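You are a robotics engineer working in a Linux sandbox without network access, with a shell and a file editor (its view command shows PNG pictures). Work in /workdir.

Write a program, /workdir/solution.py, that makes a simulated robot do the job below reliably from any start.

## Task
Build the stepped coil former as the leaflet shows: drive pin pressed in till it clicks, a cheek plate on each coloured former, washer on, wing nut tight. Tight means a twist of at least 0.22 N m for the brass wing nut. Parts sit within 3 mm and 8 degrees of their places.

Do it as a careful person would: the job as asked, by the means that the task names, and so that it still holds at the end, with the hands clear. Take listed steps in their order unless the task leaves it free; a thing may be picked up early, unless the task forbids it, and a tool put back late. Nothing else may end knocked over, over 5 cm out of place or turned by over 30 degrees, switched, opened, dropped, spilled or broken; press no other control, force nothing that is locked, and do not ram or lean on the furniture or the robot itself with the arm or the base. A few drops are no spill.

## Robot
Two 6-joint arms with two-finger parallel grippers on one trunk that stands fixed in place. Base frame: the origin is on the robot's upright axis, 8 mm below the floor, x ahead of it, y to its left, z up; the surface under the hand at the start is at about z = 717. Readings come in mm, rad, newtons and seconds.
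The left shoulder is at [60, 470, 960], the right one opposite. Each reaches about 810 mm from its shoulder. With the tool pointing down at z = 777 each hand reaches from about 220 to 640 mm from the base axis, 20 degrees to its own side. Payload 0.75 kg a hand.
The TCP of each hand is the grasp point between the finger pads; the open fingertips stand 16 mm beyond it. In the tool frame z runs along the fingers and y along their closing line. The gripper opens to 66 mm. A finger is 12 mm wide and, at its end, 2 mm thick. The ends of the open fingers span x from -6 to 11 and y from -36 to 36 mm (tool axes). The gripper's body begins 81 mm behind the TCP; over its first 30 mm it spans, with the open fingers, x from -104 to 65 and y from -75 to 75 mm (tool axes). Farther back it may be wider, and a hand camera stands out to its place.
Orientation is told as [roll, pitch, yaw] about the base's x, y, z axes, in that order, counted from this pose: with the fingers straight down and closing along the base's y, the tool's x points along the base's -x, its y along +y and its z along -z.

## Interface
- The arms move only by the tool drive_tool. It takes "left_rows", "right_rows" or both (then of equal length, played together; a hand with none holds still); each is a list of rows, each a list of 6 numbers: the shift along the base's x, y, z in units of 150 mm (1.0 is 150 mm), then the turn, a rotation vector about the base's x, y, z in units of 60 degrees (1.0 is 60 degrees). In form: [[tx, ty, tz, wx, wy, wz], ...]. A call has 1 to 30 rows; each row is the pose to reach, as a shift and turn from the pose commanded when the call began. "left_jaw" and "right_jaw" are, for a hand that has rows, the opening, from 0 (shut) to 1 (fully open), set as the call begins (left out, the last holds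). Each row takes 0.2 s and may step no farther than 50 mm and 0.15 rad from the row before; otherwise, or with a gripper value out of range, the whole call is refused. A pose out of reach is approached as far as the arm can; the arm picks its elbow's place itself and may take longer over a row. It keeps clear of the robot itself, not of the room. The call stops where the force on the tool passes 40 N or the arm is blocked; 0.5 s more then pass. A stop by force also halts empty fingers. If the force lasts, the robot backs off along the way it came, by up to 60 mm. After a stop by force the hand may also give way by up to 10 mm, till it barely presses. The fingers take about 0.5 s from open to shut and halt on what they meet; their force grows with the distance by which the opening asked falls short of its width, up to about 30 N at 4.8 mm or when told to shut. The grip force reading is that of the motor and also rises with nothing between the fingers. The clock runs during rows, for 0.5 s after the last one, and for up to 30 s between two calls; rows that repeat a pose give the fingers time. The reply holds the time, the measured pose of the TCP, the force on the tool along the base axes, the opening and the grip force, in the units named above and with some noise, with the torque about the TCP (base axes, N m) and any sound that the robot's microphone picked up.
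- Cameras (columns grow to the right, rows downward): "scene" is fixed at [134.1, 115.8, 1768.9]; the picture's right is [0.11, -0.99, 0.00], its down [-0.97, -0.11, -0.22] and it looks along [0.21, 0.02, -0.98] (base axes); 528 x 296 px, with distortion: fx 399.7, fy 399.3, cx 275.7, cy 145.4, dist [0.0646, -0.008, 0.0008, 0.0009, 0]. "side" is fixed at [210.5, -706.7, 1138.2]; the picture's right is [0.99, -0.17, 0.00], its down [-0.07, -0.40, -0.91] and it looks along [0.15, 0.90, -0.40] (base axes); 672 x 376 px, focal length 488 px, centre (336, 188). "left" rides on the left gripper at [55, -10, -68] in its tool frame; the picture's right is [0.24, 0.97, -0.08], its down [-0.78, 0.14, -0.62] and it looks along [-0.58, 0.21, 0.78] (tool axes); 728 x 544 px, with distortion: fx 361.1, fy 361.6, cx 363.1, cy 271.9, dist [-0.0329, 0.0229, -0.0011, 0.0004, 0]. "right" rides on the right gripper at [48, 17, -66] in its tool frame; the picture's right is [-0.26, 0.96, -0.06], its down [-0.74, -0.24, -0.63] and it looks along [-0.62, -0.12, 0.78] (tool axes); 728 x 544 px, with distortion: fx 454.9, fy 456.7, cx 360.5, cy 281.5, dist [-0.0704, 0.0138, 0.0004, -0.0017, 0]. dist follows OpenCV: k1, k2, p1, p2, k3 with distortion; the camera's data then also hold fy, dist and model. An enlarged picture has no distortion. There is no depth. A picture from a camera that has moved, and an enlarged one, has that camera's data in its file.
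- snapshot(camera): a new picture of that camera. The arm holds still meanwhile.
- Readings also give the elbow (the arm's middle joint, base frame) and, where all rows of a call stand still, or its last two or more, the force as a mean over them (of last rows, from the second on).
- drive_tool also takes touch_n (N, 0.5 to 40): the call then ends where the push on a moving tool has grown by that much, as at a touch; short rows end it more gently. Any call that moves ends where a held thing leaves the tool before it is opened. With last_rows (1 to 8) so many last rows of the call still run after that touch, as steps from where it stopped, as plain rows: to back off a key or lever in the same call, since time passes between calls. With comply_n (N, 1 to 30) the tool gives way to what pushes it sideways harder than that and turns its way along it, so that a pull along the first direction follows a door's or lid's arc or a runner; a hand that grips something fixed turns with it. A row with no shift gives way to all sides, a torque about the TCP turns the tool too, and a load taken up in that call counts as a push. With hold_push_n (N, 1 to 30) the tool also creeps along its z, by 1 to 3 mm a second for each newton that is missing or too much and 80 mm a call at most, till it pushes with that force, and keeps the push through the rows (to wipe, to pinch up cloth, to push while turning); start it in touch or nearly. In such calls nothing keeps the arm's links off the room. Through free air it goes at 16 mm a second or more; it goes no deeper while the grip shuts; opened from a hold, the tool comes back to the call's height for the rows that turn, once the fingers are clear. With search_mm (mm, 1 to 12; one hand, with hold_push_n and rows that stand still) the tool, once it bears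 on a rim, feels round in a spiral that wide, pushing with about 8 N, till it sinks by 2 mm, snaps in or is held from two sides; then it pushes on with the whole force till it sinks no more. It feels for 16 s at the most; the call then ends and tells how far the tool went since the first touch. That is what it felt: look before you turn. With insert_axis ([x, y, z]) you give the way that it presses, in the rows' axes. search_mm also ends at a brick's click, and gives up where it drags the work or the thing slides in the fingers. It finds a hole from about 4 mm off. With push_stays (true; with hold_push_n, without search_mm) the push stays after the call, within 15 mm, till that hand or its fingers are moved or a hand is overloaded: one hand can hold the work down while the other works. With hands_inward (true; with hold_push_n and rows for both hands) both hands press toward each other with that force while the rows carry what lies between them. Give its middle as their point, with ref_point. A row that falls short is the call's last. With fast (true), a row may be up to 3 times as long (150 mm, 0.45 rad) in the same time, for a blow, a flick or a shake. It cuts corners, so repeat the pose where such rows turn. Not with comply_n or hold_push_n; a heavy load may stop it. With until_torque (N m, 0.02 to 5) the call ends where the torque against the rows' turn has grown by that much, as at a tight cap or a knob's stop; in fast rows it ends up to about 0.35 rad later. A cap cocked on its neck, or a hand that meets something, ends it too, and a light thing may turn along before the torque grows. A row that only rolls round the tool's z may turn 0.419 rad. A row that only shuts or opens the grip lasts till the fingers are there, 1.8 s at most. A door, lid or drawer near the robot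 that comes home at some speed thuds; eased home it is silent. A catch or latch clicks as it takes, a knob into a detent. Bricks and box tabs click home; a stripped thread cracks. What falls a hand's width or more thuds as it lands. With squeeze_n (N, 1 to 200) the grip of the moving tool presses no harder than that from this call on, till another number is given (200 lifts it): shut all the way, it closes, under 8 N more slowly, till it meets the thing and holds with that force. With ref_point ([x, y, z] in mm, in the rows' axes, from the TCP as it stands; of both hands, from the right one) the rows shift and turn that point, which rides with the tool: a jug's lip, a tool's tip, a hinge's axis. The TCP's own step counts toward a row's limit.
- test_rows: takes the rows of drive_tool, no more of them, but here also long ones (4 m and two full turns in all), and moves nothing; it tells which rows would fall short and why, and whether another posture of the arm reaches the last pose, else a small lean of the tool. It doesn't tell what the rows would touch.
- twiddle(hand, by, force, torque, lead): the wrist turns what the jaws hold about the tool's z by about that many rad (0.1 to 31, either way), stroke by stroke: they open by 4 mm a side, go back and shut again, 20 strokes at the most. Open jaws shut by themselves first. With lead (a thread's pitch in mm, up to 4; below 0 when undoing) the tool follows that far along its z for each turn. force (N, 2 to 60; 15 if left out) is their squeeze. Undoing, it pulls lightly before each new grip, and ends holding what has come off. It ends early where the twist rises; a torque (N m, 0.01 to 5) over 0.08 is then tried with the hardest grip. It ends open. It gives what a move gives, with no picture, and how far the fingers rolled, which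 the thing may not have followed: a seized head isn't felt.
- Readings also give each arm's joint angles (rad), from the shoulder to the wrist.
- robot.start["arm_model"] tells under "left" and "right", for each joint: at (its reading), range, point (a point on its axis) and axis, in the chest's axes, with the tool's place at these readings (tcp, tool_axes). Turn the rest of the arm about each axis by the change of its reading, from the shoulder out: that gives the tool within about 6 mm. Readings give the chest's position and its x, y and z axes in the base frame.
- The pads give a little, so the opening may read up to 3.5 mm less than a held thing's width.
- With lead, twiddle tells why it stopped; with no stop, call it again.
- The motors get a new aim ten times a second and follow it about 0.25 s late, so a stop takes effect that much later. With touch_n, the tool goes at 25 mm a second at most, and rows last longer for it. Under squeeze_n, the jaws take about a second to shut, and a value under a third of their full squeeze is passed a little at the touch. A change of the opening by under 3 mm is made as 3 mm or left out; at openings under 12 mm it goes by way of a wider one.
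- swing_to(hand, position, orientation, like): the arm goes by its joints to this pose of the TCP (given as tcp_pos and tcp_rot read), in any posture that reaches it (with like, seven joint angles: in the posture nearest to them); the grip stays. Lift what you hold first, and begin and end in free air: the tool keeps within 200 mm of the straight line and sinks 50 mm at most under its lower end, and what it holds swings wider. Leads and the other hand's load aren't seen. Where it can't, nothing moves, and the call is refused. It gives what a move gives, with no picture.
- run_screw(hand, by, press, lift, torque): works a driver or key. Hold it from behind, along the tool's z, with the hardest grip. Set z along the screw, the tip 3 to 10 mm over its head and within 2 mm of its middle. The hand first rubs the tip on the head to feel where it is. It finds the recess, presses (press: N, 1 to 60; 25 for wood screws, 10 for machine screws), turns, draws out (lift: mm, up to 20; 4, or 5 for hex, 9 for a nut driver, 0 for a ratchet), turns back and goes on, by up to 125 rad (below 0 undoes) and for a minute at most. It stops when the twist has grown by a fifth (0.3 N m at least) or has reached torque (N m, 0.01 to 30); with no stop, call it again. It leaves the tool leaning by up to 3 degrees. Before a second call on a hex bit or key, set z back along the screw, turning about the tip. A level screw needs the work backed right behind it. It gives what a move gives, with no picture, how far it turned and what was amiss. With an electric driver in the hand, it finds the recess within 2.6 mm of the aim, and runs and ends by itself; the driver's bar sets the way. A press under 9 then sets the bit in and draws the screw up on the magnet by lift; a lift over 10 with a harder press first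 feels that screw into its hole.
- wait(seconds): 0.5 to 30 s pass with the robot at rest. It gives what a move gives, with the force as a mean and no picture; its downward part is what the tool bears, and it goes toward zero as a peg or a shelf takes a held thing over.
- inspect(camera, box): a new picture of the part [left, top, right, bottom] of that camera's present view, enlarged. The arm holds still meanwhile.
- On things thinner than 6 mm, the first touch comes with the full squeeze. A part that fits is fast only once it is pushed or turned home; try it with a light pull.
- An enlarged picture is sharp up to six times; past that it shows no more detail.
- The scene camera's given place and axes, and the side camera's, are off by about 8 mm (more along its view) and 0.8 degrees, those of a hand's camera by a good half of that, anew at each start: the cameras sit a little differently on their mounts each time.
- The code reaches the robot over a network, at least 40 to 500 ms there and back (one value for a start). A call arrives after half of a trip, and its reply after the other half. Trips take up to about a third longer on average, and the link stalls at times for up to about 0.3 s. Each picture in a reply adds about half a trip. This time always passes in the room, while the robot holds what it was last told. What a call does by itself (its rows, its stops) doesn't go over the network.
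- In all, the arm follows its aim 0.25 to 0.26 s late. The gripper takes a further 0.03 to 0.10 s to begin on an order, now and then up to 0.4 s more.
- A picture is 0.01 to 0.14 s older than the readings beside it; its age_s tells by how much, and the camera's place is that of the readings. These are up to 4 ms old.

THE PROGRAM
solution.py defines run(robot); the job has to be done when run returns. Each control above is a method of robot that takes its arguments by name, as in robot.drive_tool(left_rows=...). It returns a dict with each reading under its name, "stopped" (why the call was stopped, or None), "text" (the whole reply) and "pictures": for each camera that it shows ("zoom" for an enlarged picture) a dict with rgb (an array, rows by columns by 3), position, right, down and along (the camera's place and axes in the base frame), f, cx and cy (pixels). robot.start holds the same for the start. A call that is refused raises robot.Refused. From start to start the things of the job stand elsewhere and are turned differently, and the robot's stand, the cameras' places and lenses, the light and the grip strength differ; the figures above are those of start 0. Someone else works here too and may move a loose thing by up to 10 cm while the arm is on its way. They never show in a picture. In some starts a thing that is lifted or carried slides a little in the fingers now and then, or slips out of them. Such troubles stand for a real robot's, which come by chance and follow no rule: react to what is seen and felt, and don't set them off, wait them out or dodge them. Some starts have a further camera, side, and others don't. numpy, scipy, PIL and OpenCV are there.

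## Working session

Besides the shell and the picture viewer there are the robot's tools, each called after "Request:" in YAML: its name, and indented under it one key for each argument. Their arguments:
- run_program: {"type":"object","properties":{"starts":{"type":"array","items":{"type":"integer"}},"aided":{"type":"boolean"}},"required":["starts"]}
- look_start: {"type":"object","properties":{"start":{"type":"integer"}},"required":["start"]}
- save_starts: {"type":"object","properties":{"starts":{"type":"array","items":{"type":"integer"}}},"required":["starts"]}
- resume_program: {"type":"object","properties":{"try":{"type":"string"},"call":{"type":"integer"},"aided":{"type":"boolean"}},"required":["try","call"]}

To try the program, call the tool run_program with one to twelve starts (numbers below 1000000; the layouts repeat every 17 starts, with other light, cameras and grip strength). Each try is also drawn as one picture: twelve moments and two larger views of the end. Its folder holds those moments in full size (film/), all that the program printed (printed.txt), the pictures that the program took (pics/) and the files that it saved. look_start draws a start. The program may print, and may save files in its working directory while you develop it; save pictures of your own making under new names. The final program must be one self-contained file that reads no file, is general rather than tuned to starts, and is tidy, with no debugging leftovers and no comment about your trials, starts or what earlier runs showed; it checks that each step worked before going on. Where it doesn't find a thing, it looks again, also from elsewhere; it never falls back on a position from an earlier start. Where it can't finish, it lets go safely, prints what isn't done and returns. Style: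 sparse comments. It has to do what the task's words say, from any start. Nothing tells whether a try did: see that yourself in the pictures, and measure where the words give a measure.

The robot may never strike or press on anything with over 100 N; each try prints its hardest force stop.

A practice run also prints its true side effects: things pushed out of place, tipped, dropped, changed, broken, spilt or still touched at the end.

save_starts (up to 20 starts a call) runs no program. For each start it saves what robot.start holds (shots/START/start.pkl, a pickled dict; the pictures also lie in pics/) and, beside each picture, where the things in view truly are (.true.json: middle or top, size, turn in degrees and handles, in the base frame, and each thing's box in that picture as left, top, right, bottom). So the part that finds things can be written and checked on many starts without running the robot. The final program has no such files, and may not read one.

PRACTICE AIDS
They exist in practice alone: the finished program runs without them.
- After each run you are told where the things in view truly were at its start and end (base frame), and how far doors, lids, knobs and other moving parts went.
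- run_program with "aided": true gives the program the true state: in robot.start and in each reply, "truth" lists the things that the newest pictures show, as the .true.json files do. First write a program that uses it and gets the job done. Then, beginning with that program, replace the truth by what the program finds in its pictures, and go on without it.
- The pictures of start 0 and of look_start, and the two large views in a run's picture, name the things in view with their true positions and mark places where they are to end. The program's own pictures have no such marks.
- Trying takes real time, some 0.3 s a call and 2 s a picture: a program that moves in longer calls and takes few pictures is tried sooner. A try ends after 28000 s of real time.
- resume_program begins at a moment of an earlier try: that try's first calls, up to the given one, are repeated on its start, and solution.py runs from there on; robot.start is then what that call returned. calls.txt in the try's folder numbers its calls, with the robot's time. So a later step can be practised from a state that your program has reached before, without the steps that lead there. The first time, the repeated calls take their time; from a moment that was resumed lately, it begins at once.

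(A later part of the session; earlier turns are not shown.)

```bash
cd /workdir && ls && wc -l src/* && cat dev/build.py && cat src/p1*
```

```text
dev
pics
resume.txt
runs
shots
solution.py
src
src_031
src_036
start0
v
  222 src/p1.py
  216 src/p2.py
  311 src/p3.py
  332 src/p4.py
  243 src/p5.py
  429 src/p6.py
 1753 total
import sys,glob,re
src=''.join(open(f).read() for f in sorted(glob.glob('/workdir/src/p[1-9].py')))
if sys.argv[1]=='final':
    src=''.join(l for l in src.splitlines(True) if '#DEV' not in l)
else:
    src+=open('/workdir/dev/head.py').read()+open(f'/workdir/dev/{sys.argv[1]}.py').read()
    if len(sys.argv)>2: open('/workdir/resume.txt','w').write(' '.join(sys.argv[2:]))
open('/workdir/solution.py','w').write(src); compile(src,'s','exec'); print(len(src.splitlines()),'lines')
"""Builds the stepped coil former: drive pin, formers and cheek plates, washer, wing nut.

Lengths are in mm and poses are 4x4 matrices. Things are located by fitting their edges in the
hand cameras' pictures; the same fits calibrate the arms, whose readings are some degrees off.
"""
from collections import Counter, namedtuple
from contextlib import suppress
from copy import copy
from functools import lru_cache
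from itertools import product

import cv2
import numpy as np
from numpy.linalg import inv, norm
from scipy.spatial.transform import Rotation

PI = np.pi
UP = np.array([0.0, 0.0, 1.0])
DOWNWARD = np.diag([-1.0, 1.0, -1.0, 1.0])
OPEN = 66.0
TIP = 16.1
PAD_X = 3.2

# Nominal length, width, corner radius and height; all things share one measured scale.
SIZES = {
    'white': (88, 46, 19.3, 12), 'blue': (81, 41, 17.2, 12), 'green': (74, 36, 15.1, 12),
    'yellow': (67, 31, 13.0, 12), 'red': (60, 26, 10.9, 12), 'cheek': (100, 56, 16, 4),
    'washer': (30, 30, 15, 3), 'nut': (50, 21, 10, 12), 'pin': (6, 6, 3, 94),
    'block': (26, 26, 3, 22), 'mandrel': (130, 100, 12, 30),
}
FORMERS = ('white', 'blue', 'green', 'yellow', 'red')
HUES = {'red': 0, 'yellow': 48, 'green': 130, 'blue': 220}
NAMES = {**{kind: kind + ' former' for kind in FORMERS}, 'cheek': 'cheek plate', 'washer': 'washer',
         'nut': 'wing nut', 'pin': 'drive pin', 'mandrel': 'mandrel'}
WING = ((8.9, 1.1), (16.1, 10.2), (22.2, 10.2), (24.7, 2.9), (20.4, -4.6), (11, -9.9))
PIN_X, PIN_TOP, POST_TOP = 20.0, 80.0, 95.7


# ---------------------------------------------------------------- poses

def unit(v):
    v = np.asarray(v, float)
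    return v / (norm(v, axis=-1, keepdims=True) + 1e-12)


def shift(x=0.0, y=0.0, z=0.0):
    T = np.eye(4)
    T[:3, 3] = x, y, z
    return T


def turn(x=0.0, y=0.0, z=0.0):
    T = np.eye(4)
    T[:3, :3] = cv2.Rodrigues(np.array([x, y, z], float))[0]
    return T


def exp6(d):
    return shift(*d[:3]) @ turn(*d[3:])


def log6(T):
    return np.r_[T[:3, 3], Rotation.from_matrix(T[:3, :3]).as_rotvec()]


def at(T):
    return T[:3, 3].copy()


def carry(T, points):
    return np.asarray(points, float) @ T[:3, :3].T + T[:3, 3]


def gap6(A, B):
    """Shift and turn from pose B to pose A, along the base axes."""
    return np.r_[at(A) - at(B), log6(A @ inv(B))[3:]]


def heading(T):
    return np.arctan2(T[1, 0], T[0, 0])


def lean(T):
    return np.arccos(min(abs(T[2, 2]), 1.0))


def level(T):
    return shift(*at(T)) @ turn(z=heading(T))


def wrap(angle, period=2 * PI):
    return (angle + period / 2) % period - period / 2


def apart(A, B):
    return norm(A[:2, 3] - B[:2, 3])


def facing_like(T, other):
    return T if abs(wrap(heading(T) - heading(other))) < PI / 2 else T @ turn(z=PI)


# ---------------------------------------------------------------- shapes

# A row of lines: point, tangent, wall, tube radius. A lower edge's wall is the outward normal of
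# the side above it times its height. A row of solids: x, length, width, corner, bottom, top.
Shape = namedtuple('Shape', 'lines solids')


def edges(points, tangents, wall=(0, 0, 0), tube=0.0):
    columns = (points, tangents, wall, [tube])
    return np.hstack([np.broadcast_to(c, (len(points), np.shape(c)[-1])) for c in columns])


def line(p, q, n, **more):
    p, q = np.array(p, float), np.array(q, float)
    return edges(p + np.outer((np.arange(n) + 0.5) / n, q - p), unit(q - p), **more)


def ring(r, z, x=0.0, n=24, wall=0.0):
    a = (np.arange(n) + 0.5) * 2 * PI / n
    out = np.c_[np.cos(a), np.sin(a), 0 * a]
    return edges(r * out + [x, 0, z], np.cross(UP, out), wall * out)


def rod(r, bottom, top, x=0.0, n=12):
    return np.vstack([line((x, 0, bottom), (x, 0, top), n, tube=t) for t in (r, -r)])


def outline(length, width, r, z, wall=0.0):
    corners = []
    for k, (sx, sy) in enumerate([(1, 1), (-1, 1), (-1, -1), (1, -1)]):
        a = (k + np.arange(5) / 4) * PI / 2
        x, y = sx * (length / 2 - r) + r * np.cos(a), sy * (width / 2 - r) + r * np.sin(a)
        corners += list(np.c_[x, y, 0 * a + z])
    return np.vstack([line(p, q, int(np.clip(norm(q - p) / 3.5, 2, 14)), wall=wall * np.cross(unit(q - p), UP))
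                      for p, q in zip(corners, corners[1:] + corners[:1])])


def plate(kind, z=0.0):
    length, width, r, height = SIZES[kind]
    if kind == 'washer':
        lines = [ring(r, z, n=48), ring(r, z - height, wall=height), ring(5.5, z, n=32)]
    else:
        lines = [outline(length, width, r, z), outline(length, width, r, z - height, height)[::2],
                 ring(5.3, z), ring(3.3, z, PIN_X, 16), ring(3.3, z, -PIN_X, 16)]
    return lines, [(0, length, width, r, z - height, z)]


def wing_nut():
    lines = [ring(9, 0, n=40), ring(5.3, 0, n=32), ring(10.55, -12, n=32, wall=24)]
    for sx, sy in product((1, -1), repeat=2):
        rim = np.array([(x * sx, 1.6 * sy, z) for x, z in WING])
        lines += [line(rim[0], rim[1], 8), line(rim[1], rim[2], 6)]
        lines += [line(p, q, 5, wall=(0, 10 * sy, 0)) for p, q in zip(rim[2:], rim[3:])]
    return lines, [(0, 18, 18, 9, -12, 0)]


def mandrel(stack):
    lines = [outline(100, 58, 16, 0), outline(100, 58, 16, -14, 14)[::2], outline(129, 99, 11.6, -15.5)[::2],
             ring(3.93, POST_TOP, n=32)]
    solids = [(0, 100, 58, 16, -14, 0), (0, 10, 10, 5, 0, POST_TOP)]
    z = 0
    for kind in stack[1:]:
        z += SIZES[kind][3]
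        more = plate(kind, z)
        lines, solids = lines + more[0], solids + more[1]
    lines.append(rod(5, z + 3, POST_TOP - 2))
    if stack:
        solids.append((PIN_X, 6, 6, 3, 0, PIN_TOP))
    else:
        lines.append(ring(3.05, 0, x=PIN_X))
    return lines, solids


@lru_cache(maxsize=None)
def shape(kind, scale, stack=()):
    """The edges of a thing, about the middle of its top face (of the mandrel: of its foot's)."""
    if kind == 'mandrel':
        lines, solids = mandrel(stack)
    elif kind == 'nut':
        lines, solids = wing_nut()
    elif kind == 'block':
        lines, solids = [outline(26, 26, 3, 0), ring(3.2, 0)], [(0, 26, 26, 3, -22, 0)]
    elif kind == 'pin':
        lines, solids = [rod(3, -92, -2, n=30), ring(1.9, 0, n=20)], [(0, 6, 6, 3, -94, 0)]
    elif kind == 'lying':
        lines, solids = [rod(3, -92, -2, n=24)] + [line((0, -2, z), (0, 2, z), 6) for z in (0, -94)], []
    else:
        lines, solids = plate(kind)
    return Shape(np.vstack(lines) * np.r_[[scale] * 3, [1] * 6, scale], np.array(solids) * scale)


def finger_corners(opening, side, height):
    inner, outer = opening / 2 + 0.094 * height, opening / 2 + 1.68 + 0.435 * height
    back, front = -1.6 - 0.347 * height, 8.44 + 0.202 * height
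    return np.array([(x, side * y, TIP - height) for x in (back, front) for y in (inner, outer)])


def fingers(opening):
    lines = []
    for side in (1, -1):
        tip, low, high = (finger_corners(opening, side, h) for h in (0, 22, 30))
        lines += [line(tip[0], tip[2], 8), line(tip[0], high[0], 16), line(tip[3], low[3], 16)]
    return Shape(np.vstack(lines), [])


def outside(points, length, width, r):
    """Distance of points from a rounded rectangle, negative within it."""
    d = np.abs(points[..., :2]) - [length / 2 - r, width / 2 - r]
    return norm(np.maximum(d, 0), axis=-1) + np.minimum(d.max(-1), 0) - r


def hidden(points, eye, solids):
    out = np.zeros(len(points), bool)
    slope = (eye - points) / np.maximum(eye[2] - points[:, 2:], 1)
    for x, length, width, r, bottom, top in solids:
        under = points[:, 2] < top - 0.5
        rise = np.linspace(np.maximum(bottom - points[under, 2], 0.4), top - points[under, 2], 12)
        ray = points[under] + rise[..., None] * slope[under] - [x, 0, 0]
        out[under] |= outside(ray, length, width, r).min(0) < -0.45
    return out
```

```bash
cd /workdir && cat src/p6*
```

```text
# ---------------------------------------------------------------- the job

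STEPS = ('pin', *(kind for former in FORMERS for kind in (former, 'cheek')), 'washer', 'nut')
TIGHT = 0.4


class Course:
    """The upright line along which a held thing goes home; heights count from where it enters."""

    def __init__(self, job, arm):
        kind, self.arm, self.mandrel = arm.load.kind, arm, job.mandrel
        cost, spin = job.best_spin(arm, kind, inv(arm.held))
        if cost > 8:
            raise Trouble(f'the {NAMES[kind]} cannot be set in place as it is held')
        entry = (SIZES[kind][3] + (kind != 'pin') * POST_TOP) * job.scale
        home = job.seat(kind)[2, 3] - entry
        self.entry = shift(z=-home) @ job.seat(kind) @ spin
        self.foot, self.aside = -SIZES[kind][3] * job.scale * UP, np.zeros(3)
        overhang = self.foot[2] - carry(inv(arm.held), finger_corners(arm.width, 1, 0))[:, 2].min()
        self.end = home + (kind != 'cheek') * max(overhang, 0)

    def hand(self, height, x=0.0, y=0.0, yaw=0.0):
        return self.mandrel.pose @ self.entry @ shift(*self.aside + [x, y, height]) @ turn(z=yaw) @ inv(self.arm.held)

    def where(self):
        return carry(inv(self.mandrel.pose @ self.entry) @ self.arm.pose() @ self.arm.held, self.foot) - self.foot

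    def height(self):
        return self.where()[2]

    def entered(self, least):
        depth = -self.height()
        return depth > least and norm(self.where()[:2]) < min(depth, 4)

    def press(self, force, then=()):
        self.arm.press(self.hand(self.height()), force, then)

    def stir(self, radius, sway=0.0):
        """Rubs the load round in small circles under a light push."""
        circles = [(radius * np.cos(0.9 * k), radius * np.sin(0.9 * k), sway * np.sin(k * PI / 10)) for k in range(20)]
        self.press(4, [self.hand(self.height(), *aside) for aside in circles + [()]])


class Job(Handler):
    @property
    def main(self):
        """The arm on the cheek plates' side, which has to reach the mandrel with ease."""
        return min(self.arms, key=lambda arm: arm.distance(self.boards[1].pose))

    def build(self):
        for thing in self.things:
            if not thing.known and thing.kind in NAMES:
                with suppress(Missing):
                    self.find(thing)
        for kind in STEPS[len(self.stack):]:
            thing = min(self.every(kind), key=lambda t: (not t.known, apart(t.pose, self.mandrel.pose)))
            self.persist(thing)
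            self.things.remove(thing)
            self.stack += (kind,)
            checkpoint(self, kind)  #DEV

    def persist(self, thing, tries=8):
        for attempt in range(tries):
            try:
                if attempt:
                    self.recover(thing, regrip=attempt % 2 == 0)
                for sought in (self.mandrel, thing):
                    if not sought.known:
                        self.find(sought)
                if attempt or not self.stack:
                    self.draw_near()
                return self.install(thing)
            except Trouble as trouble:
                note('TROUBLE', trouble)  #DEV
                if attempt == tries - 1 or isinstance(trouble, Missing):
                    raise

    def holder(self):
        return next((arm for arm in self.arms if arm.load), None)

    def rise(self, arm):
        rise = self.cruise(arm) - arm.pose()[2, 3]
        if not arm.load and rise > 8:
            arm.jaws(arm.width + 14)
        while rise > 8 and arm.joints(shift(z=rise) @ arm.pose()) is None:
            rise -= 10
        if rise > 8:
            arm.move(shift(z=rise) @ arm.pose(), 8)

    def recover(self, thing, regrip):
        """Backs away and finds out anew where things are."""
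        for arm in self.arms:
            self.rise(arm)
        arm, self.mandrel.known = self.holder(), False
        thing.known = bool(arm)
        self.find(self.mandrel)
        if arm and regrip and thing.kind != 'pin':
            self.put_down(arm, [arm, self.main])

    def install(self, thing):
        if not self.holder() and not self.started(thing):
            self.fetch(thing)
        if self.holder():
            self.set_in_place(self.holder())
        if thing.kind == 'pin':
            self.press_pin(self.nearest())
            self.straighten_pin(self.nearest())
        elif thing.kind == 'nut':
            self.turn_nut(self.nearest(), thing)

    def nearest(self):
        return min(self.arms, key=lambda arm: arm.distance(self.mandrel.pose))

    def started(self, thing):
        """Whether a plate lies in its place, or the pin or nut has begun to go into its own."""
        T = inv(self.mandrel.pose @ self.seat(thing.kind)) @ thing.pose
        aside, above = {'pin': (9, 11), 'nut': (2.5, 12)}.get(thing.kind, (2.8, 2))
        return norm(T[:2, 3]) < aside and -3 < T[2, 3] < above and lean(T) < 0.15

    def draw_near(self):
        """Slides the mandrel by its post to where the arms can work on it, if it stands too far."""
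        mandrel, second = self.mandrel, self.other(self.main)
        need = max([60] + [np.inf if second.load else self.main.distance(pin.pose) - COMFORT for pin in self.every('pin')])

        def excess(T):
            return max(self.main.distance(T) - COMFORT, 0) + 0.8 * np.clip(second.distance(T) - COMFORT, 0, need)

        def room(T):
            return outside(carry(inv(T), clutter), *np.array(SIZES['mandrel'][:3]) * self.scale).min()

        def onward(arm, grip):
            return self.near_post(mandrel.pose @ grip, 20)

        if excess(mandrel.pose) < 15 or len(self.stack) > 5:
            return
        clutter, moves = self.clutter(mandrel), [(excess(mandrel.pose) - 15, None)]
        least = min(room(mandrel.pose) - 2, 6)
        for angle in np.arange(48) * PI / 24:
            for distance in range(10, 280, 10):
                move = shift(distance * np.cos(angle), distance * np.sin(angle))
                T = move @ mandrel.pose
                if room(T) < least or T[0, 3] < 290 or not self.over_table(T, 65):
                    break
                moves.append((excess(T) + distance / 12 + max(15 - room(T), 0) / 2, move))
        move = min(moves, key=lambda item: item[0])[1]
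        if move is None:
            return
        plans = [plan._replace(cost=plan.cost + plan.arm.strain(move @ mandrel.pose @ plan.spin @ plan.grip)
                               + 3 * bool(self.stack) * abs(plan.spin[1, 0])) for plan in self.plans(mandrel, onward)]
        plan = self.choose(mandrel, sorted(plans, key=lambda plan: plan.cost))
        note('DRAG', at(move), bool(plan))  #DEV
        if plan:
            self.drag(plan, at(move))

    def drag(self, plan, way):
        """Pulls the mandrel along, leading it by as much as the soft arm trails."""
        arm, mandrel = plan.arm, self.mandrel
        self.grasp(mandrel, plan)
        start, lag = arm.pose(), np.zeros(3)
        for part in [*np.linspace(0, 1, int(norm(way) / 15) + 2)[1:], 1, 1]:
            aim = shift(*part * way + lag) @ start
            reply = arm.move(aim, 5, pressing=True)
            note('drag', gap6(arm.pose(), start)[:3], lag, arm.force, arm.width)  #DEV
            if reply['stopped'] or arm.width < 3 or apart(arm.pose(), shift(*way) @ start) < 4:
                break
            lag = (at(aim) - at(arm.pose())) * [1, 1, 0]
            lag = unit(lag) * min(norm(lag), 45)
        arm.press(arm.pose(), 0)
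        mandrel.pose, mandrel.known = shift(*gap6(arm.pose(), start)[:2]) @ mandrel.pose, False
        self.rise(arm)
        self.find(mandrel)

    def fetch(self, thing):
        """Takes a thing; where that is easier, it is first moved to a handier place."""
        def onward(arm, grip):
            cost = self.best_spin(arm, thing.kind, grip)[0]
            return cost if cost < 6.5 else np.inf

        def detour(arm, _):
            return rest + (4 if arm is nearest else 1.5)

        nearest, plan = self.nearest(), self.choose(thing, self.plans(thing, onward))
        if thing.kind != 'pin' and (plan is None or plan.cost > 2.2):
            rest = min(onward(nearest, self.grip(thing.kind, tilt)) + 4 * abs(tilt) for tilt in TILTS)
            plans = self.plans(thing, detour)
            if plan is None and thing.kind == 'nut':
                plans += self.plans(thing, detour, 'wings')
            passing = self.choose(thing, [p for p in plans if plan is None or p.cost < plan.cost])
            if passing:
                self.take(thing, passing)
                self.put_down(passing.arm, [passing.arm, nearest])
                plan = self.choose(thing, self.plans(thing, onward))
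        if plan is None:
            raise Trouble(f'the {NAMES[thing.kind]} cannot be reached')
        self.take(thing, plan)

    def witness(self, arm):
        """The other hand's picture of the pin's hole, across this hand's view and placed by the mandrel in it."""
        def bearing(T):
            return unit(at(inv(mandrel @ self.seat('pin')) @ T) * [1, 1, 0])

        other, mandrel = self.other(arm), self.mandrel.pose
        views = [self.viewpoint(other, at(mandrel), roll, 440, tilts=[-0.5]) for roll in np.linspace(-0.8, 0.8, 9)]
        views = [T for T in views if T is not None and bearing(T)[0] > -0.85
                 and min(apart(T, arm.pose() @ shift(z=z)) for z in (0, -100)) > 230]
        if not views:
            return []
        view = min(views, key=lambda T: abs(bearing(T) @ bearing(arm.pose() @ arm.mount)))
        if norm(at(other.pose()) - at(view)) > 30:
            other.travel(view, self.cruise(other), opening=OPEN)
        pic = other.look(carry(mandrel, [10, 0, 35]))
        for hand in self.arms:
            hand.cover_fingers(pic)
        f = fit([pic], self.shape('mandrel'), mandrel, (5, 5, 5, 0.005, 0.005, 0.01), 5)
        note('witness', f.quality, f.shown, gap6(f.pose, mandrel) * [1, 1, 1, 57, 57, 57], bearing(view) @ bearing(arm.pose() @ arm.mount))  #DEV
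        pic.cam = mandrel @ inv(f.pose) @ pic.cam
        return [pic] if f.quality > 0.55 else []

    def engage(self, arm):
        """Gets the pin's tip into its hole, or the post into the held thing."""
        kind, pic = arm.load.kind, self.check_load(arm)
        course = Course(self, arm)
        self.go(arm, self.outlook(arm, course.hand(60 if kind == 'pin' else 15), pic))
        self.refresh(self.mandrel, [self.check_load(arm)])
        gap, push, least = {'pin': (3, 4, 5.5), 'nut': (2.5, 4.5, 1.2)}.get(kind, (2.5, 8, 4))
        if kind == 'pin':
            arm.move(course.hand(30), 15)
        for attempt in range(9):
            course.aside = (attempt > 2) * np.array([np.cos(2.5 * attempt), np.sin(2.5 * attempt), 0])
            arm.move(course.hand(8), 5 if attempt else 15)
            self.check_load(arm, self.witness(arm) if kind == 'pin' else ())
            arm.settle(course.hand(gap), 0.6, 5, carry(arm.held, course.foot))
            before = course.where()  #DEV
            arm.move(course.hand(-push), 2, pressing=True)
            if kind == 'nut':
                self.check_load(arm)
            elif not course.entered(least):
                note('RUB', kind, attempt, course.where(), arm.force)  #DEV
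                course.stir(1.6)
            for force in (5, 7, 9) if kind == 'pin' else ():
                if force == 5 or course.height() < -1.5:
                    course.press(force)
                    note('   push', force, course.where())  #DEV
            note('TRY', kind, attempt, before, course.where(), arm.force)  #DEV
            if course.entered(least):
                course.aside = np.zeros(3)
                return course
            if kind == 'pin':
                arm.held = arm.held @ shift(z=-max(course.height() + 0.5, 0))
        raise Trouble(f'the {NAMES[kind]} does not go into place')

    def set_in_place(self, arm):
        thing, course = arm.load, self.engage(arm)
        if thing.kind not in ('pin', 'nut'):
            self.lower(arm, course)
        for force in {'pin': (0,), 'nut': (2, 0)}.get(thing.kind, (4, 0)):
            course.press(force)
        note('home', thing.kind, course.where(), course.end)  #DEV
        self.let_go(arm, 28 - course.height())
        if thing.kind not in ('pin', 'nut'):
            thing.pose = facing_like(self.mandrel.pose @ self.seat(thing.kind), thing.pose)
            self.refresh(thing, [self.look(arm)], 0.42)
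            if not self.started(thing):
                raise Trouble(f'the {NAMES[thing.kind]} does not lie in its place')

    def lower(self, arm, course):
        """Slides a plate down the post; where it catches, stirs it or lifts it and aims anew."""
        goal, catches = course.height(), 0
        while course.height() > course.end + 3:
            goal = max(min(goal, course.height()) - 14, course.end - 2)
            arm.move(course.hand(goal), 3, pressing=True)
            note('   down', goal, course.where(), arm.force)  #DEV
            if course.height() < max(goal + 4.5, course.end + 3):
                continue
            goal, catches = course.height(), catches + 1
            if catches > 5:
                raise Trouble(f'the {NAMES[arm.load.kind]} is stuck on the post')
            if catches % 2:
                course.stir(1.2, 0.03 + 0.02 * catches)
            else:
                arm.move(course.hand(goal + 7), 3, pressing=True)
                self.check_load(arm)
                arm.settle(course.hand(goal + 3), 0.5, 3, carry(arm.held, course.foot))
            note('STIR', catches, course.where(), arm.force)  #DEV

    def over_pin(self, arm):
        """A function that gives the upright hand's pose with its fingertips at a point by the pin."""
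        def hand(point, spin):
            return self.mandrel.pose @ shift(*point) @ spin @ DOWNWARD @ shift(-2.5, 0, -TIP)

        seat = at(self.seat('pin'))
        best = min(self.spins('cheek'), key=lambda spin: self.strain(arm, hand(seat, spin), 50) + spin[0, 0] / 4)
        return lambda point: hand(point, best)

    def pin_top(self, arm):
        """Where the top of the pin is in the mandrel's frame, as seen from two sides or more."""
        over, pics = self.mandrel.pose @ shift(PIN_X * self.scale, 0, 130), []
        views = sorted((over @ turn(z=yaw) @ shift(8) @ DOWNWARD for yaw in (0.9, 2.35, -2.35, -0.9)), key=arm.strain)
        self.make_way(arm, over)
        for pair in (views[:2], [T for T in views[2:] if arm.strain(T) < np.inf]):
            for T in pair:
                arm.travel(T, T[2, 3], opening=OPEN)
                pics.append(self.look(arm))
            self.refresh(self.mandrel, pics)
            f = self.pin_in_hole(pics)
            note('pin top', f.quality, f.shown, at(inv(self.mandrel.pose) @ f.pose) - at(self.seat('pin')))  #DEV
            if f.quality > 0.78:
                break
        for pic in pics: show('pin top', pic, [(self.shape('pin'), f.pose)])  #DEV
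        if f.quality < 0.6:
            raise Trouble('the drive pin does not stand in its hole')
        return at(inv(self.mandrel.pose) @ f.pose)

    def press_pin(self, arm):
        """Presses on the pin with the shut fingertips, harder and harder until it clicks."""
        if self.clicked():
            return
        top, seat = self.pin_top(arm), at(self.seat('pin'))
        hand = self.over_pin(arm)
        arm.move(hand(top + 25 * UP), opening=0, squeeze_n=200)
        arm.settle(hand(top + 2 * UP))
        arm.press(hand(top), 3)
        for force in (4, 6, 10, 14, 18, 22, 26, 30, 34):
            proud = (arm.pose() - hand(seat))[2, 3]
            note('press', force, gap6(arm.pose(), hand(seat))[:3], arm.force)  #DEV
            if self.clicked() or proud < -4 or arm.press(hand(seat + proud * UP), force)['stopped']:
                break
        arm.press(arm.pose(), 0)
        arm.move(hand(seat + 30 * UP), 8)
        if not self.clicked():
            raise Trouble('the drive pin has not clicked')

    def straighten_pin(self, arm):
        seat, hand = at(self.seat('pin')), self.over_pin(arm)
        for attempt in range(6):
            top = self.pin_top(arm)
            if norm(top[:2] - seat[:2]) < 0.7 + 0.1 * attempt:
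                return
            arm.move(hand(top + 25 * UP), opening=18)
            arm.settle(hand(top + 4 * UP), 1, 3)
            arm.move(hand(top - 8 * UP), 3)
            arm.jaws(0, squeeze_n=200)
            arm.settle(hand(seat - 8 * UP), 0.5, 5)
            note('straight', gap6(arm.pose(), hand(seat))[:3], arm.width)  #DEV
            arm.jaws(18)
            arm.move(shift(z=35) @ arm.pose(), 6)

    def see_nut(self, arm, nut):
        """Updates the pose of the nut on the post; returns its height over the washer."""
        pic, seat = self.look(arm), self.seat('nut')
        rest = copy(pic)
        rest.clear = pic.clear.copy()
        rest.cover(carry(inv(pic.cam) @ nut.pose, np.vstack([ring(16, z)[:, :3] for z in (5, -14)])))
        self.refresh(self.mandrel, [rest])
        guess = self.mandrel.pose @ shift(z=(inv(self.mandrel.pose) @ nut.pose)[2, 3])
        f = max((fit([pic], self.shape('nut'), guess @ turn(z=k * PI / 16), (0.3, 0.3, 1.5, 0.02, 0.02, 0.2), 2)
                 for k in range(16)), key=lambda f: f.quality)
        note('NUT', f.quality, at(inv(self.mandrel.pose @ seat) @ f.pose), lean(f.pose) * 57, heading(inv(self.mandrel.pose) @ f.pose))  #DEV
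        show('nut', pic, [(self.shape('nut'), f.pose)])  #DEV
        nut.pose = f.pose
        if f.quality < 0.5 or not self.started(nut):
            raise Trouble('the wing nut does not sit on the post')
        return (inv(self.mandrel.pose @ seat) @ f.pose)[2, 3]

    def turn_nut(self, arm, nut):
        """Pushes the wings round with the half open fingers, stroke by stroke."""
        def hand(yaw, offset=0.0, rise=0.0):
            place = shift(*at(self.mandrel.pose)[:2], nut.pose[2, 3] - 5 + rise)
            return place @ turn(z=yaw) @ DOWNWARD @ shift(-offset, 0, -TIP)

        def yaw_at(wrist):
            return heading(arm.pose() @ DOWNWARD) + arm.wrist() - wrist

        def risen():
            """The twists felt so far, less the wrist's own friction."""
            return np.array(twists) - np.percentile(twists, 35)

        def tight():
            return len(twists) > 3 and (risen()[-1] > TIGHT or min(risen()[-3:]) > 0.7 * TIGHT)

        twists = []
        self.go(arm, min((hand(k * PI / 4, rise=22) for k in range(8)), key=arm.strain), opening=OPEN, squeeze_n=200)
        for _ in range(30):
            loose = self.see_nut(arm, nut) > 1.9
            start = (yaw_at(-2.7) - heading(nut.pose)) % PI - 2.7
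            arm.settle(hand(yaw_at(arm.wrist()), rise=2), 2.5, 3)
            arm.roll(start)
            arm.settle(hand(yaw_at(start), 0 if loose else PAD_X), 0.8, 4)
            arm.jaws(28 * self.scale)
            if loose:
                arm.roll(min(start + 4.3, 2.75), until_torque=0.3)
                note('stroke', start, arm.wrist(), arm.twist, gap6(arm.pose(), hand(0))[:3], arm.width)  #DEV
            while not loose and arm.wrist() < 2.5 and not tight():
                step = 0.12 if twists and max(risen()) > 0.11 else 0.25
                if arm.move(hand(yaw_at(arm.wrist() + step), PAD_X), pressing=True)['stopped']:
                    raise Trouble('the fingers caught on the wing nut')
                twists.append(arm.twist)
                note('   twist', arm.wrist(), arm.twist, gap6(arm.pose(), hand(yaw_at(arm.wrist()), PAD_X))[:3], arm.width, arm.force)  #DEV
            arm.roll(arm.wrist() - 0.15)
            arm.jaws(OPEN)
            if tight():
                note('TIGHT', risen()[-5:])  #DEV
                if self.see_nut(arm, nut) > 1.2:
                    raise Trouble('the wing nut binds above the washer')
                return
        raise Trouble('the wing nut does not get tight')

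    def withdraw(self):
        """Sets down whatever is still held and takes both hands away."""
        for arm in sorted(self.arms, key=lambda arm: arm.pose()[2, 3]):
            with suppress(Trouble):
                self.rise(arm)
                if arm.load:
                    self.put_down(arm, [arm])
            with suppress(Trouble):
                self.park(arm)


def run(robot):
    job = Job(robot)
    try:
        job.survey()
        job.build()
    except Trouble as trouble:
        print(f'Stopped: {trouble}. Not done:', ', '.join(NAMES[kind] for kind in STEPS[len(job.stack):]))
    finally:
        job.withdraw()
```

```bash
cd /workdir && cat src/p4.py
```

```text
# ---------------------------------------------------------------- the bench

LANDMARKS = FORMERS + ('cheek', 'mandrel')
STOCK = {**dict.fromkeys(SIZES, 1), 'cheek': len(FORMERS)}
# Nominal height of each thing's top over the table while it lies ready on its board.
READY = {**dict.fromkeys(FORMERS, 20), 'cheek': 22, 'washer': 21, 'nut': 20, 'block': 30, 'mandrel': 30, 'pin': 102}
BOARD = 8.0


class Board(namedtuple('Board', 'pose length width')):
    def rim(self):
        return carry(self.pose, outline(self.length, self.width, 1, 0)[:, :3])

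    def distance(self, T):
        return outside(at(inv(self.pose) @ T), self.length, self.width, 1)


class Thing:
    def __init__(self, kind, pose, known=True):
        self.kind, self.pose, self.known = kind, pose, known

    @property
    def form(self):
        return 'lying' if self.kind == 'pin' and lean(self.pose) > 0.8 else self.kind


class Bench:
    """Knows where things are, and looks for them."""

    def __init__(self, robot):
        self.robot = robot
        self.arms = [Arm(robot, 'left'), Arm(robot, 'right')]
        self.scale, self.table = 0.97, 712.0
        self.things, self.boards, self.stack = [], [], ()

    def shape(self, kind):
        return shape(kind, self.scale, self.stack if kind == 'mandrel' else ())

    def every(self, kind):
        return [thing for thing in self.things if thing.kind == kind]

    @property
    def mandrel(self):
        return self.every('mandrel')[0]

    def seat(self, kind):
        """Where the next thing belongs, in the mandrel's frame."""
        if kind == 'pin':
            return shift(PIN_X * self.scale, 0, PIN_TOP * self.scale)
        return shift(z=self.scale * sum(SIZES[k][3] for k in self.stack[1:] + (kind,)))

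    def other(self, arm):
        return self.arms[arm is self.arms[0]]

    def cruise(self, arm):
        """The height at which the hand and its load pass over the post."""
        hang = TIP + (78 if arm.load and arm.load.kind == 'pin' else 8)
        return self.table + (READY['mandrel'] + POST_TOP) * self.scale + hang + 18

    def park(self, arm):
        place = shift(arm.shoulder[0] + 250, arm.shoulder[1] + 20 * arm.out, self.table + 270) @ DOWNWARD
        if norm(at(place) - at(arm.pose())) > 40:
            arm.travel(place, self.cruise(arm))

    def make_way(self, arm, goal):
        other = self.other(arm)
        if min(apart(other.pose(), T) for T in (goal, arm.pose())) < 380 or other.pose()[1, 3] * other.out < 150:
            self.park(other)

    def go(self, arm, goal, **options):
        self.make_way(arm, goal)
        arm.travel(goal, self.cruise(arm), **options)

    def look(self, arm):
        pic = arm.look()
        arm.cover_fingers(pic)
        return pic

    def hull(self, kind):
        length, width, r, height = np.array(SIZES[kind]) * self.scale
        return np.vstack([outline(length, width, 0.99 * r, z)[:, :3] for z in (0, -height)])

    def cover_load(self, pic):
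        arm = pic.arm
        if arm.load:
            pic.cover(carry(inv(arm.mount) @ arm.held, self.hull(arm.load.kind)))
        return pic

    def viewpoint(self, arm, place, roll, distance=270, sway=0.0, tilts=(0.3, 0.1, -0.1, -0.35)):
        """A pose from which the hand's camera looks down on a place, as steeply as the arm allows."""
        spot = at(arm.mount) + distance * unit([-0.42, -arm.mount[1, 3] / 83, 1])
        yaw = np.arctan2(place[1] - arm.shoulder[1], place[0] - arm.shoulder[0]) + roll
        for tilt, short in product(tilts, (0, 0.12)):
            x, y = place[:2] + short * (arm.shoulder[:2] - place[:2])
            T = shift(x, y, self.table + 20) @ turn(z=yaw) @ turn(sway, tilt) @ DOWNWARD @ shift(*-spot)
            if 200 < T[0, 3] < max(place[0] + 40, 480) and arm.joints(T) is not None:
                return T
        return None

    def middle_of(self, pic):
        ray = pic.cam[:3, :3] @ [0, -0.25 if pic.arm else 0, 1]
        return (at(pic.cam) + ray * (self.table - pic.cam[2, 3]) / ray[2])[:2]

    def right_colour(self, kind, pic, T):
        """Whether a plate seen at T has its own colour; their outlines differ little."""
        if kind not in FORMERS + ('cheek',):
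            return True
        uv = pic.pixels(carry(inv(pic.cam) @ T, self.hull(kind) * [0.72, 0.72, 0]))
        if not pic.shows(uv).any():
            return False
        rgb = np.median(pic.sample(uv[None, pic.shows(uv)], pic.rgb), 1, keepdims=True)
        hue, saturation, _ = cv2.cvtColor(rgb / 255, cv2.COLOR_RGB2HSV)[0, 0]
        colour = 'white' if saturation < 0.28 else min(HUES, key=lambda name: abs(wrap(hue - HUES[name], 360)))
        return colour in ('red', 'yellow') if kind == 'cheek' else colour == kind

    def landmarks_in(self, pic):
        found, middle = [], self.middle_of(pic)
        for kinds, count, period in ((FORMERS, 2, PI), (['cheek'], 5, PI), (['mandrel'], 1, 2 * PI)):
            models = [self.shape(kind) for kind in kinds]
            top = self.table + READY[kinds[0]] * self.scale
            for kind, model, poses in zip(kinds, models, scan(pic, models, [*middle, top], 220, 2.5, count, period)):
                found += [(kind, fit([pic], model, T, FREE, 6)) for T in poses]
        kept = []
        for kind, f in sorted(found, key=lambda item: -item[1].quality):
            alone = all(apart(f.pose, g.pose) > 20 for _, g in kept)
            if alone and f.quality > 0.8 and f.shown > 0.7 and self.right_colour(kind, pic, f.pose):
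                kept.append((kind, f))
        return kept

    def sighting(self, pic, thing, f):
        seen = inv(pic.cam) @ f.pose
        seen[:3, 3] /= self.scale
        return Sighting(pic, thing, seen, f.info)

    def adjust(self, pics, sightings):
        self.scale, marks, misses = calibrate(self.arms, sightings, self.scale)
        note('cal', len(sightings), self.scale, np.median(np.abs(misses), 0) * [1, 1, 1, 57, 57, 57])  #DEV
        for thing, T in marks.items():
            thing.pose = T
        self.table = np.median([T[2, 3] - READY[thing.kind] * self.scale for thing, T in marks.items()])
        for pic in pics:
            pic.cam = pic.arm.pose(pic.q) @ pic.arm.mount

    def survey(self):
        """Looks over the bench from many sides, calibrates both arms and lists the things."""
        pics, sightings = [], []
        for arm in self.arms:
            far = 430 if arm.out > 0 else -270
            ys = np.linspace(far, 70, 4)
            views = [(350, ys[0], 0, 290, 0), (350, ys[1], -0.9, 260, 0.2), (380, ys[2], -1.9, 280, -0.1),
                     (330, ys[1], -2.5, 230, 0), (330, ys[2], -0.6, 230, -0.2), (380, ys[3], 0, 280, 0),
                     (380, ys[2], 0.7, 260, 0.2), (380, ys[0], 1.5, 270, -0.2), (340, ys[1], 2.4, 280, 0.1),
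                     (350, ys[3], 1.0, 260, 0)]
            own = []
            for x, y, *how in views:
                T = self.viewpoint(arm, np.array([x, y]), *how)
                if T is not None:
                    self.go(arm, T, opening=OPEN)
                    own.append(arm.look())
            arm.find_mount(own)
            for pic in own:
                arm.cover_fingers(pic)
                pic.cam = arm.pose(pic.q) @ arm.mount
                pics.append(pic)
                found = self.landmarks_in(pic)
                for kind, f in found:
                    known = [thing for thing in self.every(kind) if apart(thing.pose, f.pose) < 35]
                    if not known:
                        self.things.append(Thing(kind, f.pose))
                    sightings.append(self.sighting(pic, (known or self.things)[-1], f))
                if found:
                    self.adjust(pics, sightings)
        sightings = []
        for pic, thing in product(pics, self.things):
            f = fit([pic], self.shape(thing.kind), thing.pose, FREE, 1.5)
            if f.quality > 0.8 and f.shown > 0.7:
                sightings.append(self.sighting(pic, thing, f))
        if min(sum(o.pic.arm is arm for o in sightings) for arm in self.arms) < 8:
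            raise Trouble('too few parts are in view')
        self.adjust(pics, sightings)
        counts, self.things = Counter(o.mark for o in reversed(sightings)), []
        for thing, count in counts.items():
            mistaken = any(n > count and apart(other.pose, thing.pose) < 20 for other, n in counts.items())
            if not mistaken and thing.pose[2, 3] > self.table and len(self.every(thing.kind)) < STOCK[thing.kind]:
                self.things.append(thing)
        self.list_the_rest(pics)
        for pic in pics: show('survey', pic, [(self.shape(t.kind), t.pose) for t in self.things] + [(Shape(outline(*b[1:], 1, 0), []), b.pose) for b in self.boards])  #DEV
        note('table', self.table, [(t.kind, at(t.pose).round().tolist(), t.known) for t in self.things], [np.r_[at(b.pose), b[1:]] for b in self.boards])  #DEV

    def list_the_rest(self, pics):
        """Adds the boards, the small things and whatever the survey has not shown yet."""
        for group, others in ((FORMERS, ('mandrel', 'block', 'nut', 'pin')), (('cheek',), ('washer',))):
            seen = [at(thing.pose) for thing in self.things if thing.kind in group]
            if not seen:
                raise Trouble('a board of parts is not in view')
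            middle = shift(*np.mean(seen, 0))
            self.boards.append(self.board(pics, middle))
            arm = min(self.arms, key=lambda arm: arm.distance(middle))
            for kind in others + group:
                while len(self.every(kind)) < STOCK[kind]:
                    thing = Thing(kind, middle, known=False)
                    self.things.append(thing)
                    f = self.spot(thing, [pic for pic in pics if pic.arm is arm])
                    if self.convincing(thing, f):
                        thing.pose, thing.known = f.pose, True

    def board(self, pics, middle):
        """The wooden board round middle, told from the table by its warmer colour."""
        span, top = np.arange(-280, 280, 2.0), self.table + BOARD * self.scale
        grid = np.dstack(np.meshgrid(span + middle[0, 3], span + middle[1, 3], top))
        warmth, voters = np.zeros((2, *grid.shape[:2]))
        for pic in pics:
            uv = pic.pixels(carry(inv(pic.cam), grid))
            red, _, blue = np.moveaxis(pic.sample(uv, pic.rgb), 2, 0)
            warmth += pic.shows(uv) * (red - blue) / (red + blue + 10)
            voters += pic.shows(uv)
        warmth /= np.maximum(voters, 1)
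        near = norm(grid - at(middle), axis=2) < 90
        wood = warmth > (np.median(warmth[near]) + np.percentile(warmth[voters > 0], 40)) / 2
        for thing in self.things:
            if thing.kind in FORMERS:
                wood &= outside(carry(inv(thing.pose), grid), *SIZES[thing.kind][:3]) > 5
        labels = cv2.connectedComponents(cv2.morphologyEx(np.uint8(wood), cv2.MORPH_OPEN, np.ones((7, 7))))[1]
        points = grid[np.isin(labels, labels[near]) & (labels > 0)]
        if not len(points):
            raise Trouble('a board of parts is not in view')
        centre, size, degrees = cv2.minAreaRect(np.float32(points[:, :2]))
        return Board(shift(*centre, top) @ turn(z=np.radians(degrees)), *size)

    def guesses(self, kind, pic):
        """Poses at which a thing might lie in a picture: on a board, on the table or on the post."""
        tops = {READY[kind], SIZES[kind][3] + BOARD}
        areas = [([*self.middle_of(pic), self.table + top * self.scale], 200) for top in tops]
        if self.stack and kind != 'mandrel':
            areas += [(carry(self.mandrel.pose, z * UP), 20) for z in (self.seat(kind)[2, 3], POST_TOP * self.scale)]
        step, period = 1.25 if SIZES[kind][0] < 55 else 2.5, 2 * PI if kind == 'mandrel' else PI
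        return [T for area in areas for T in scan(pic, [self.shape(kind)], *area, step, STOCK[kind] + 1, period)[0]]

    def clicked(self):
        return any(sound in arm.heard for arm in self.arms for sound in ('snap', 'click'))

    def pin_in_hole(self, pics):
        """The best fit of the pin as it stands, and may lean, in the mandrel."""
        length = (PIN_TOP + 8) * self.scale
        model = Shape(self.shape('pin').lines + np.r_[length * UP, np.zeros(7)], [])
        pivot = self.mandrel.pose @ self.seat('pin') @ shift(z=4 * (not self.clicked()) - length)
        best = max((fit(pics, model, pivot @ turn(*tilt), (0.3, 0.3, 1, 0.05, 0.05, 0.001), 2)
                    for tilt in product(np.arange(-3, 4) * 0.025, repeat=2)), key=lambda f: f.quality)
        return best._replace(pose=best.pose @ shift(z=length))

    def standing_pins(self, pics):
        middle = [*np.mean([self.middle_of(pic) for pic in pics], 0), self.table + READY['pin'] * self.scale]
        poses = scan_upright(pics, 3 * self.scale, 94 * self.scale, middle, 330, 10)
        return [fit(pics, self.shape('pin'), T, FLAT, 2) for T in poses if apart(T, self.mandrel.pose) > 40]

    def lying_pins(self, pics):
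        radius, length, fits = 3 * self.scale, 94 * self.scale, []
        for pic in pics:
            for T, height in product(scan_lying(pic, radius, length, [*self.middle_of(pic), self.table], 200), (3, 11, 22, 32)):
                lift = (at(pic.cam) - at(T)) * height / (pic.cam - T)[2, 3]
                guess = shift(*lift) @ T @ shift(-length / 2) @ turn(y=-PI / 2)
                f = fit(pics, self.shape('lying'), guess, (9, 9, 9, 0.2, 0.2, 0.001), 6)
                for pose in (f.pose @ shift(z=z) for z in sorted(range(-20, 21, 2), key=abs)):
                    likeness = gleam(pics, at(pose), carry(pose, -length * UP), radius)
                    fits.append(f._replace(pose=pose, quality=(f.quality + likeness) / 2))
        return fits

    def spot(self, thing, pics):
        """The best fit of a thing to all the pictures together."""
        kind, model, fits = thing.kind, self.shape(thing.kind), []
        if kind == 'pin':
            fits = self.standing_pins(pics) + self.lying_pins(pics) + [self.pin_in_hole(pics)]
        else:
            for pic in pics:
                for T in self.guesses(kind, pic):
                    alone = fit([pic], model, T, FREE, 4)
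                    if alone.quality > 0.45 and self.right_colour(kind, pic, alone.pose):
                        starts = (T, FLAT), (level(alone.pose), FLAT), (alone.pose, FREE)
                        fits += [fit(pics, model, *start, 2) for start in starts]
        fits = [f for f in fits if f.shown > 0.7 and f.pose[2, 3] > self.table - 4
                and self.near_boards(f.pose, kind) and self.vacant(thing, f.pose)]
        best = max(fits, key=lambda f: f.quality - 0.03 * (lean(f.pose) > 0.01), default=Fit(thing.pose, 0, 0, None))
        note('spot', kind, at(best.pose), sorted([round(float(f.quality), 2) for f in fits])[::-1][:6])  #DEV
        show('spot ' + kind, pics[-1], [(model, best.pose)])  #DEV
        return best

    def convincing(self, thing, f):
        """Whether a fit leaves no doubt; bare metal and things on the post show fewer of their edges."""
        if thing.kind in ('pin', 'mandrel'):
            return f.quality > 0.6
        return f.quality > (0.65 if apart(f.pose, self.mandrel.pose) < 5 else 0.75)

    def near_boards(self, T, kind):
        return min(board.distance(T) for board in self.boards) < (230 if kind == 'mandrel' else 140)

    def vacant(self, thing, T):
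        """Whether no other thing is known to be at T."""
        others = [other for other in self.things if other.known and other is not thing]
        if thing.kind == 'pin':
            return True
        if self.mandrel in others and apart(T, self.mandrel.pose) < 30:
            return (inv(self.mandrel.pose @ self.seat(thing.kind)) @ T)[2, 3] > -2.5
        return all(norm(at(T) - at(other.pose)) > 10 for other in others)

    def look_around(self, place):
        """Pictures of a place from up to three sides."""
        arm, pics = min(self.arms, key=lambda arm: arm.distance(place) + 150 * bool(arm.load)), []
        views = [self.viewpoint(arm, at(place), roll, 350 if arm.load else 290) for roll in (0, 0.8, -0.8, 1.6, -1.6, 2.3, -2.3)]
        views = sorted([T for T in views if T is not None][:3], key=lambda T: arm.joints(T)[5], reverse=bool(arm.q[5] > 0))
        for T in views:
            self.go(arm, T, opening=None if arm.load else OPEN)
            pics.append(self.cover_load(self.look(arm)))
        return pics

    def find(self, thing):
        """Looks for a thing where it was last, then around there, then all over the bench."""
        last, fits = shift(*np.clip(at(thing.pose)[:2], [220, -450], [520, 600])), []
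        places = [shift(x, y) for x, y in product((220, 340, 460), range(-450, 650, 150))]
        places = [place for place in places if self.near_boards(place, thing.kind)]
        for place in [last] + sorted(places, key=lambda place: abs(apart(place, last) - 90)):
            pics = self.look_around(place)
            if len(pics) > 1:
                fits.append(self.spot(thing, pics))
                if self.convincing(thing, fits[-1]):
                    break
        best = max(fits, key=lambda f: f.quality + self.convincing(thing, f), default=None)
        if best is None or best.quality < 0.55:
            raise Missing(f'the {NAMES[thing.kind]} is nowhere to be seen')
        thing.pose, thing.known = best.pose, True
        note('FOUND', thing.kind, at(thing.pose), lean(thing.pose), best.quality)  #DEV
```

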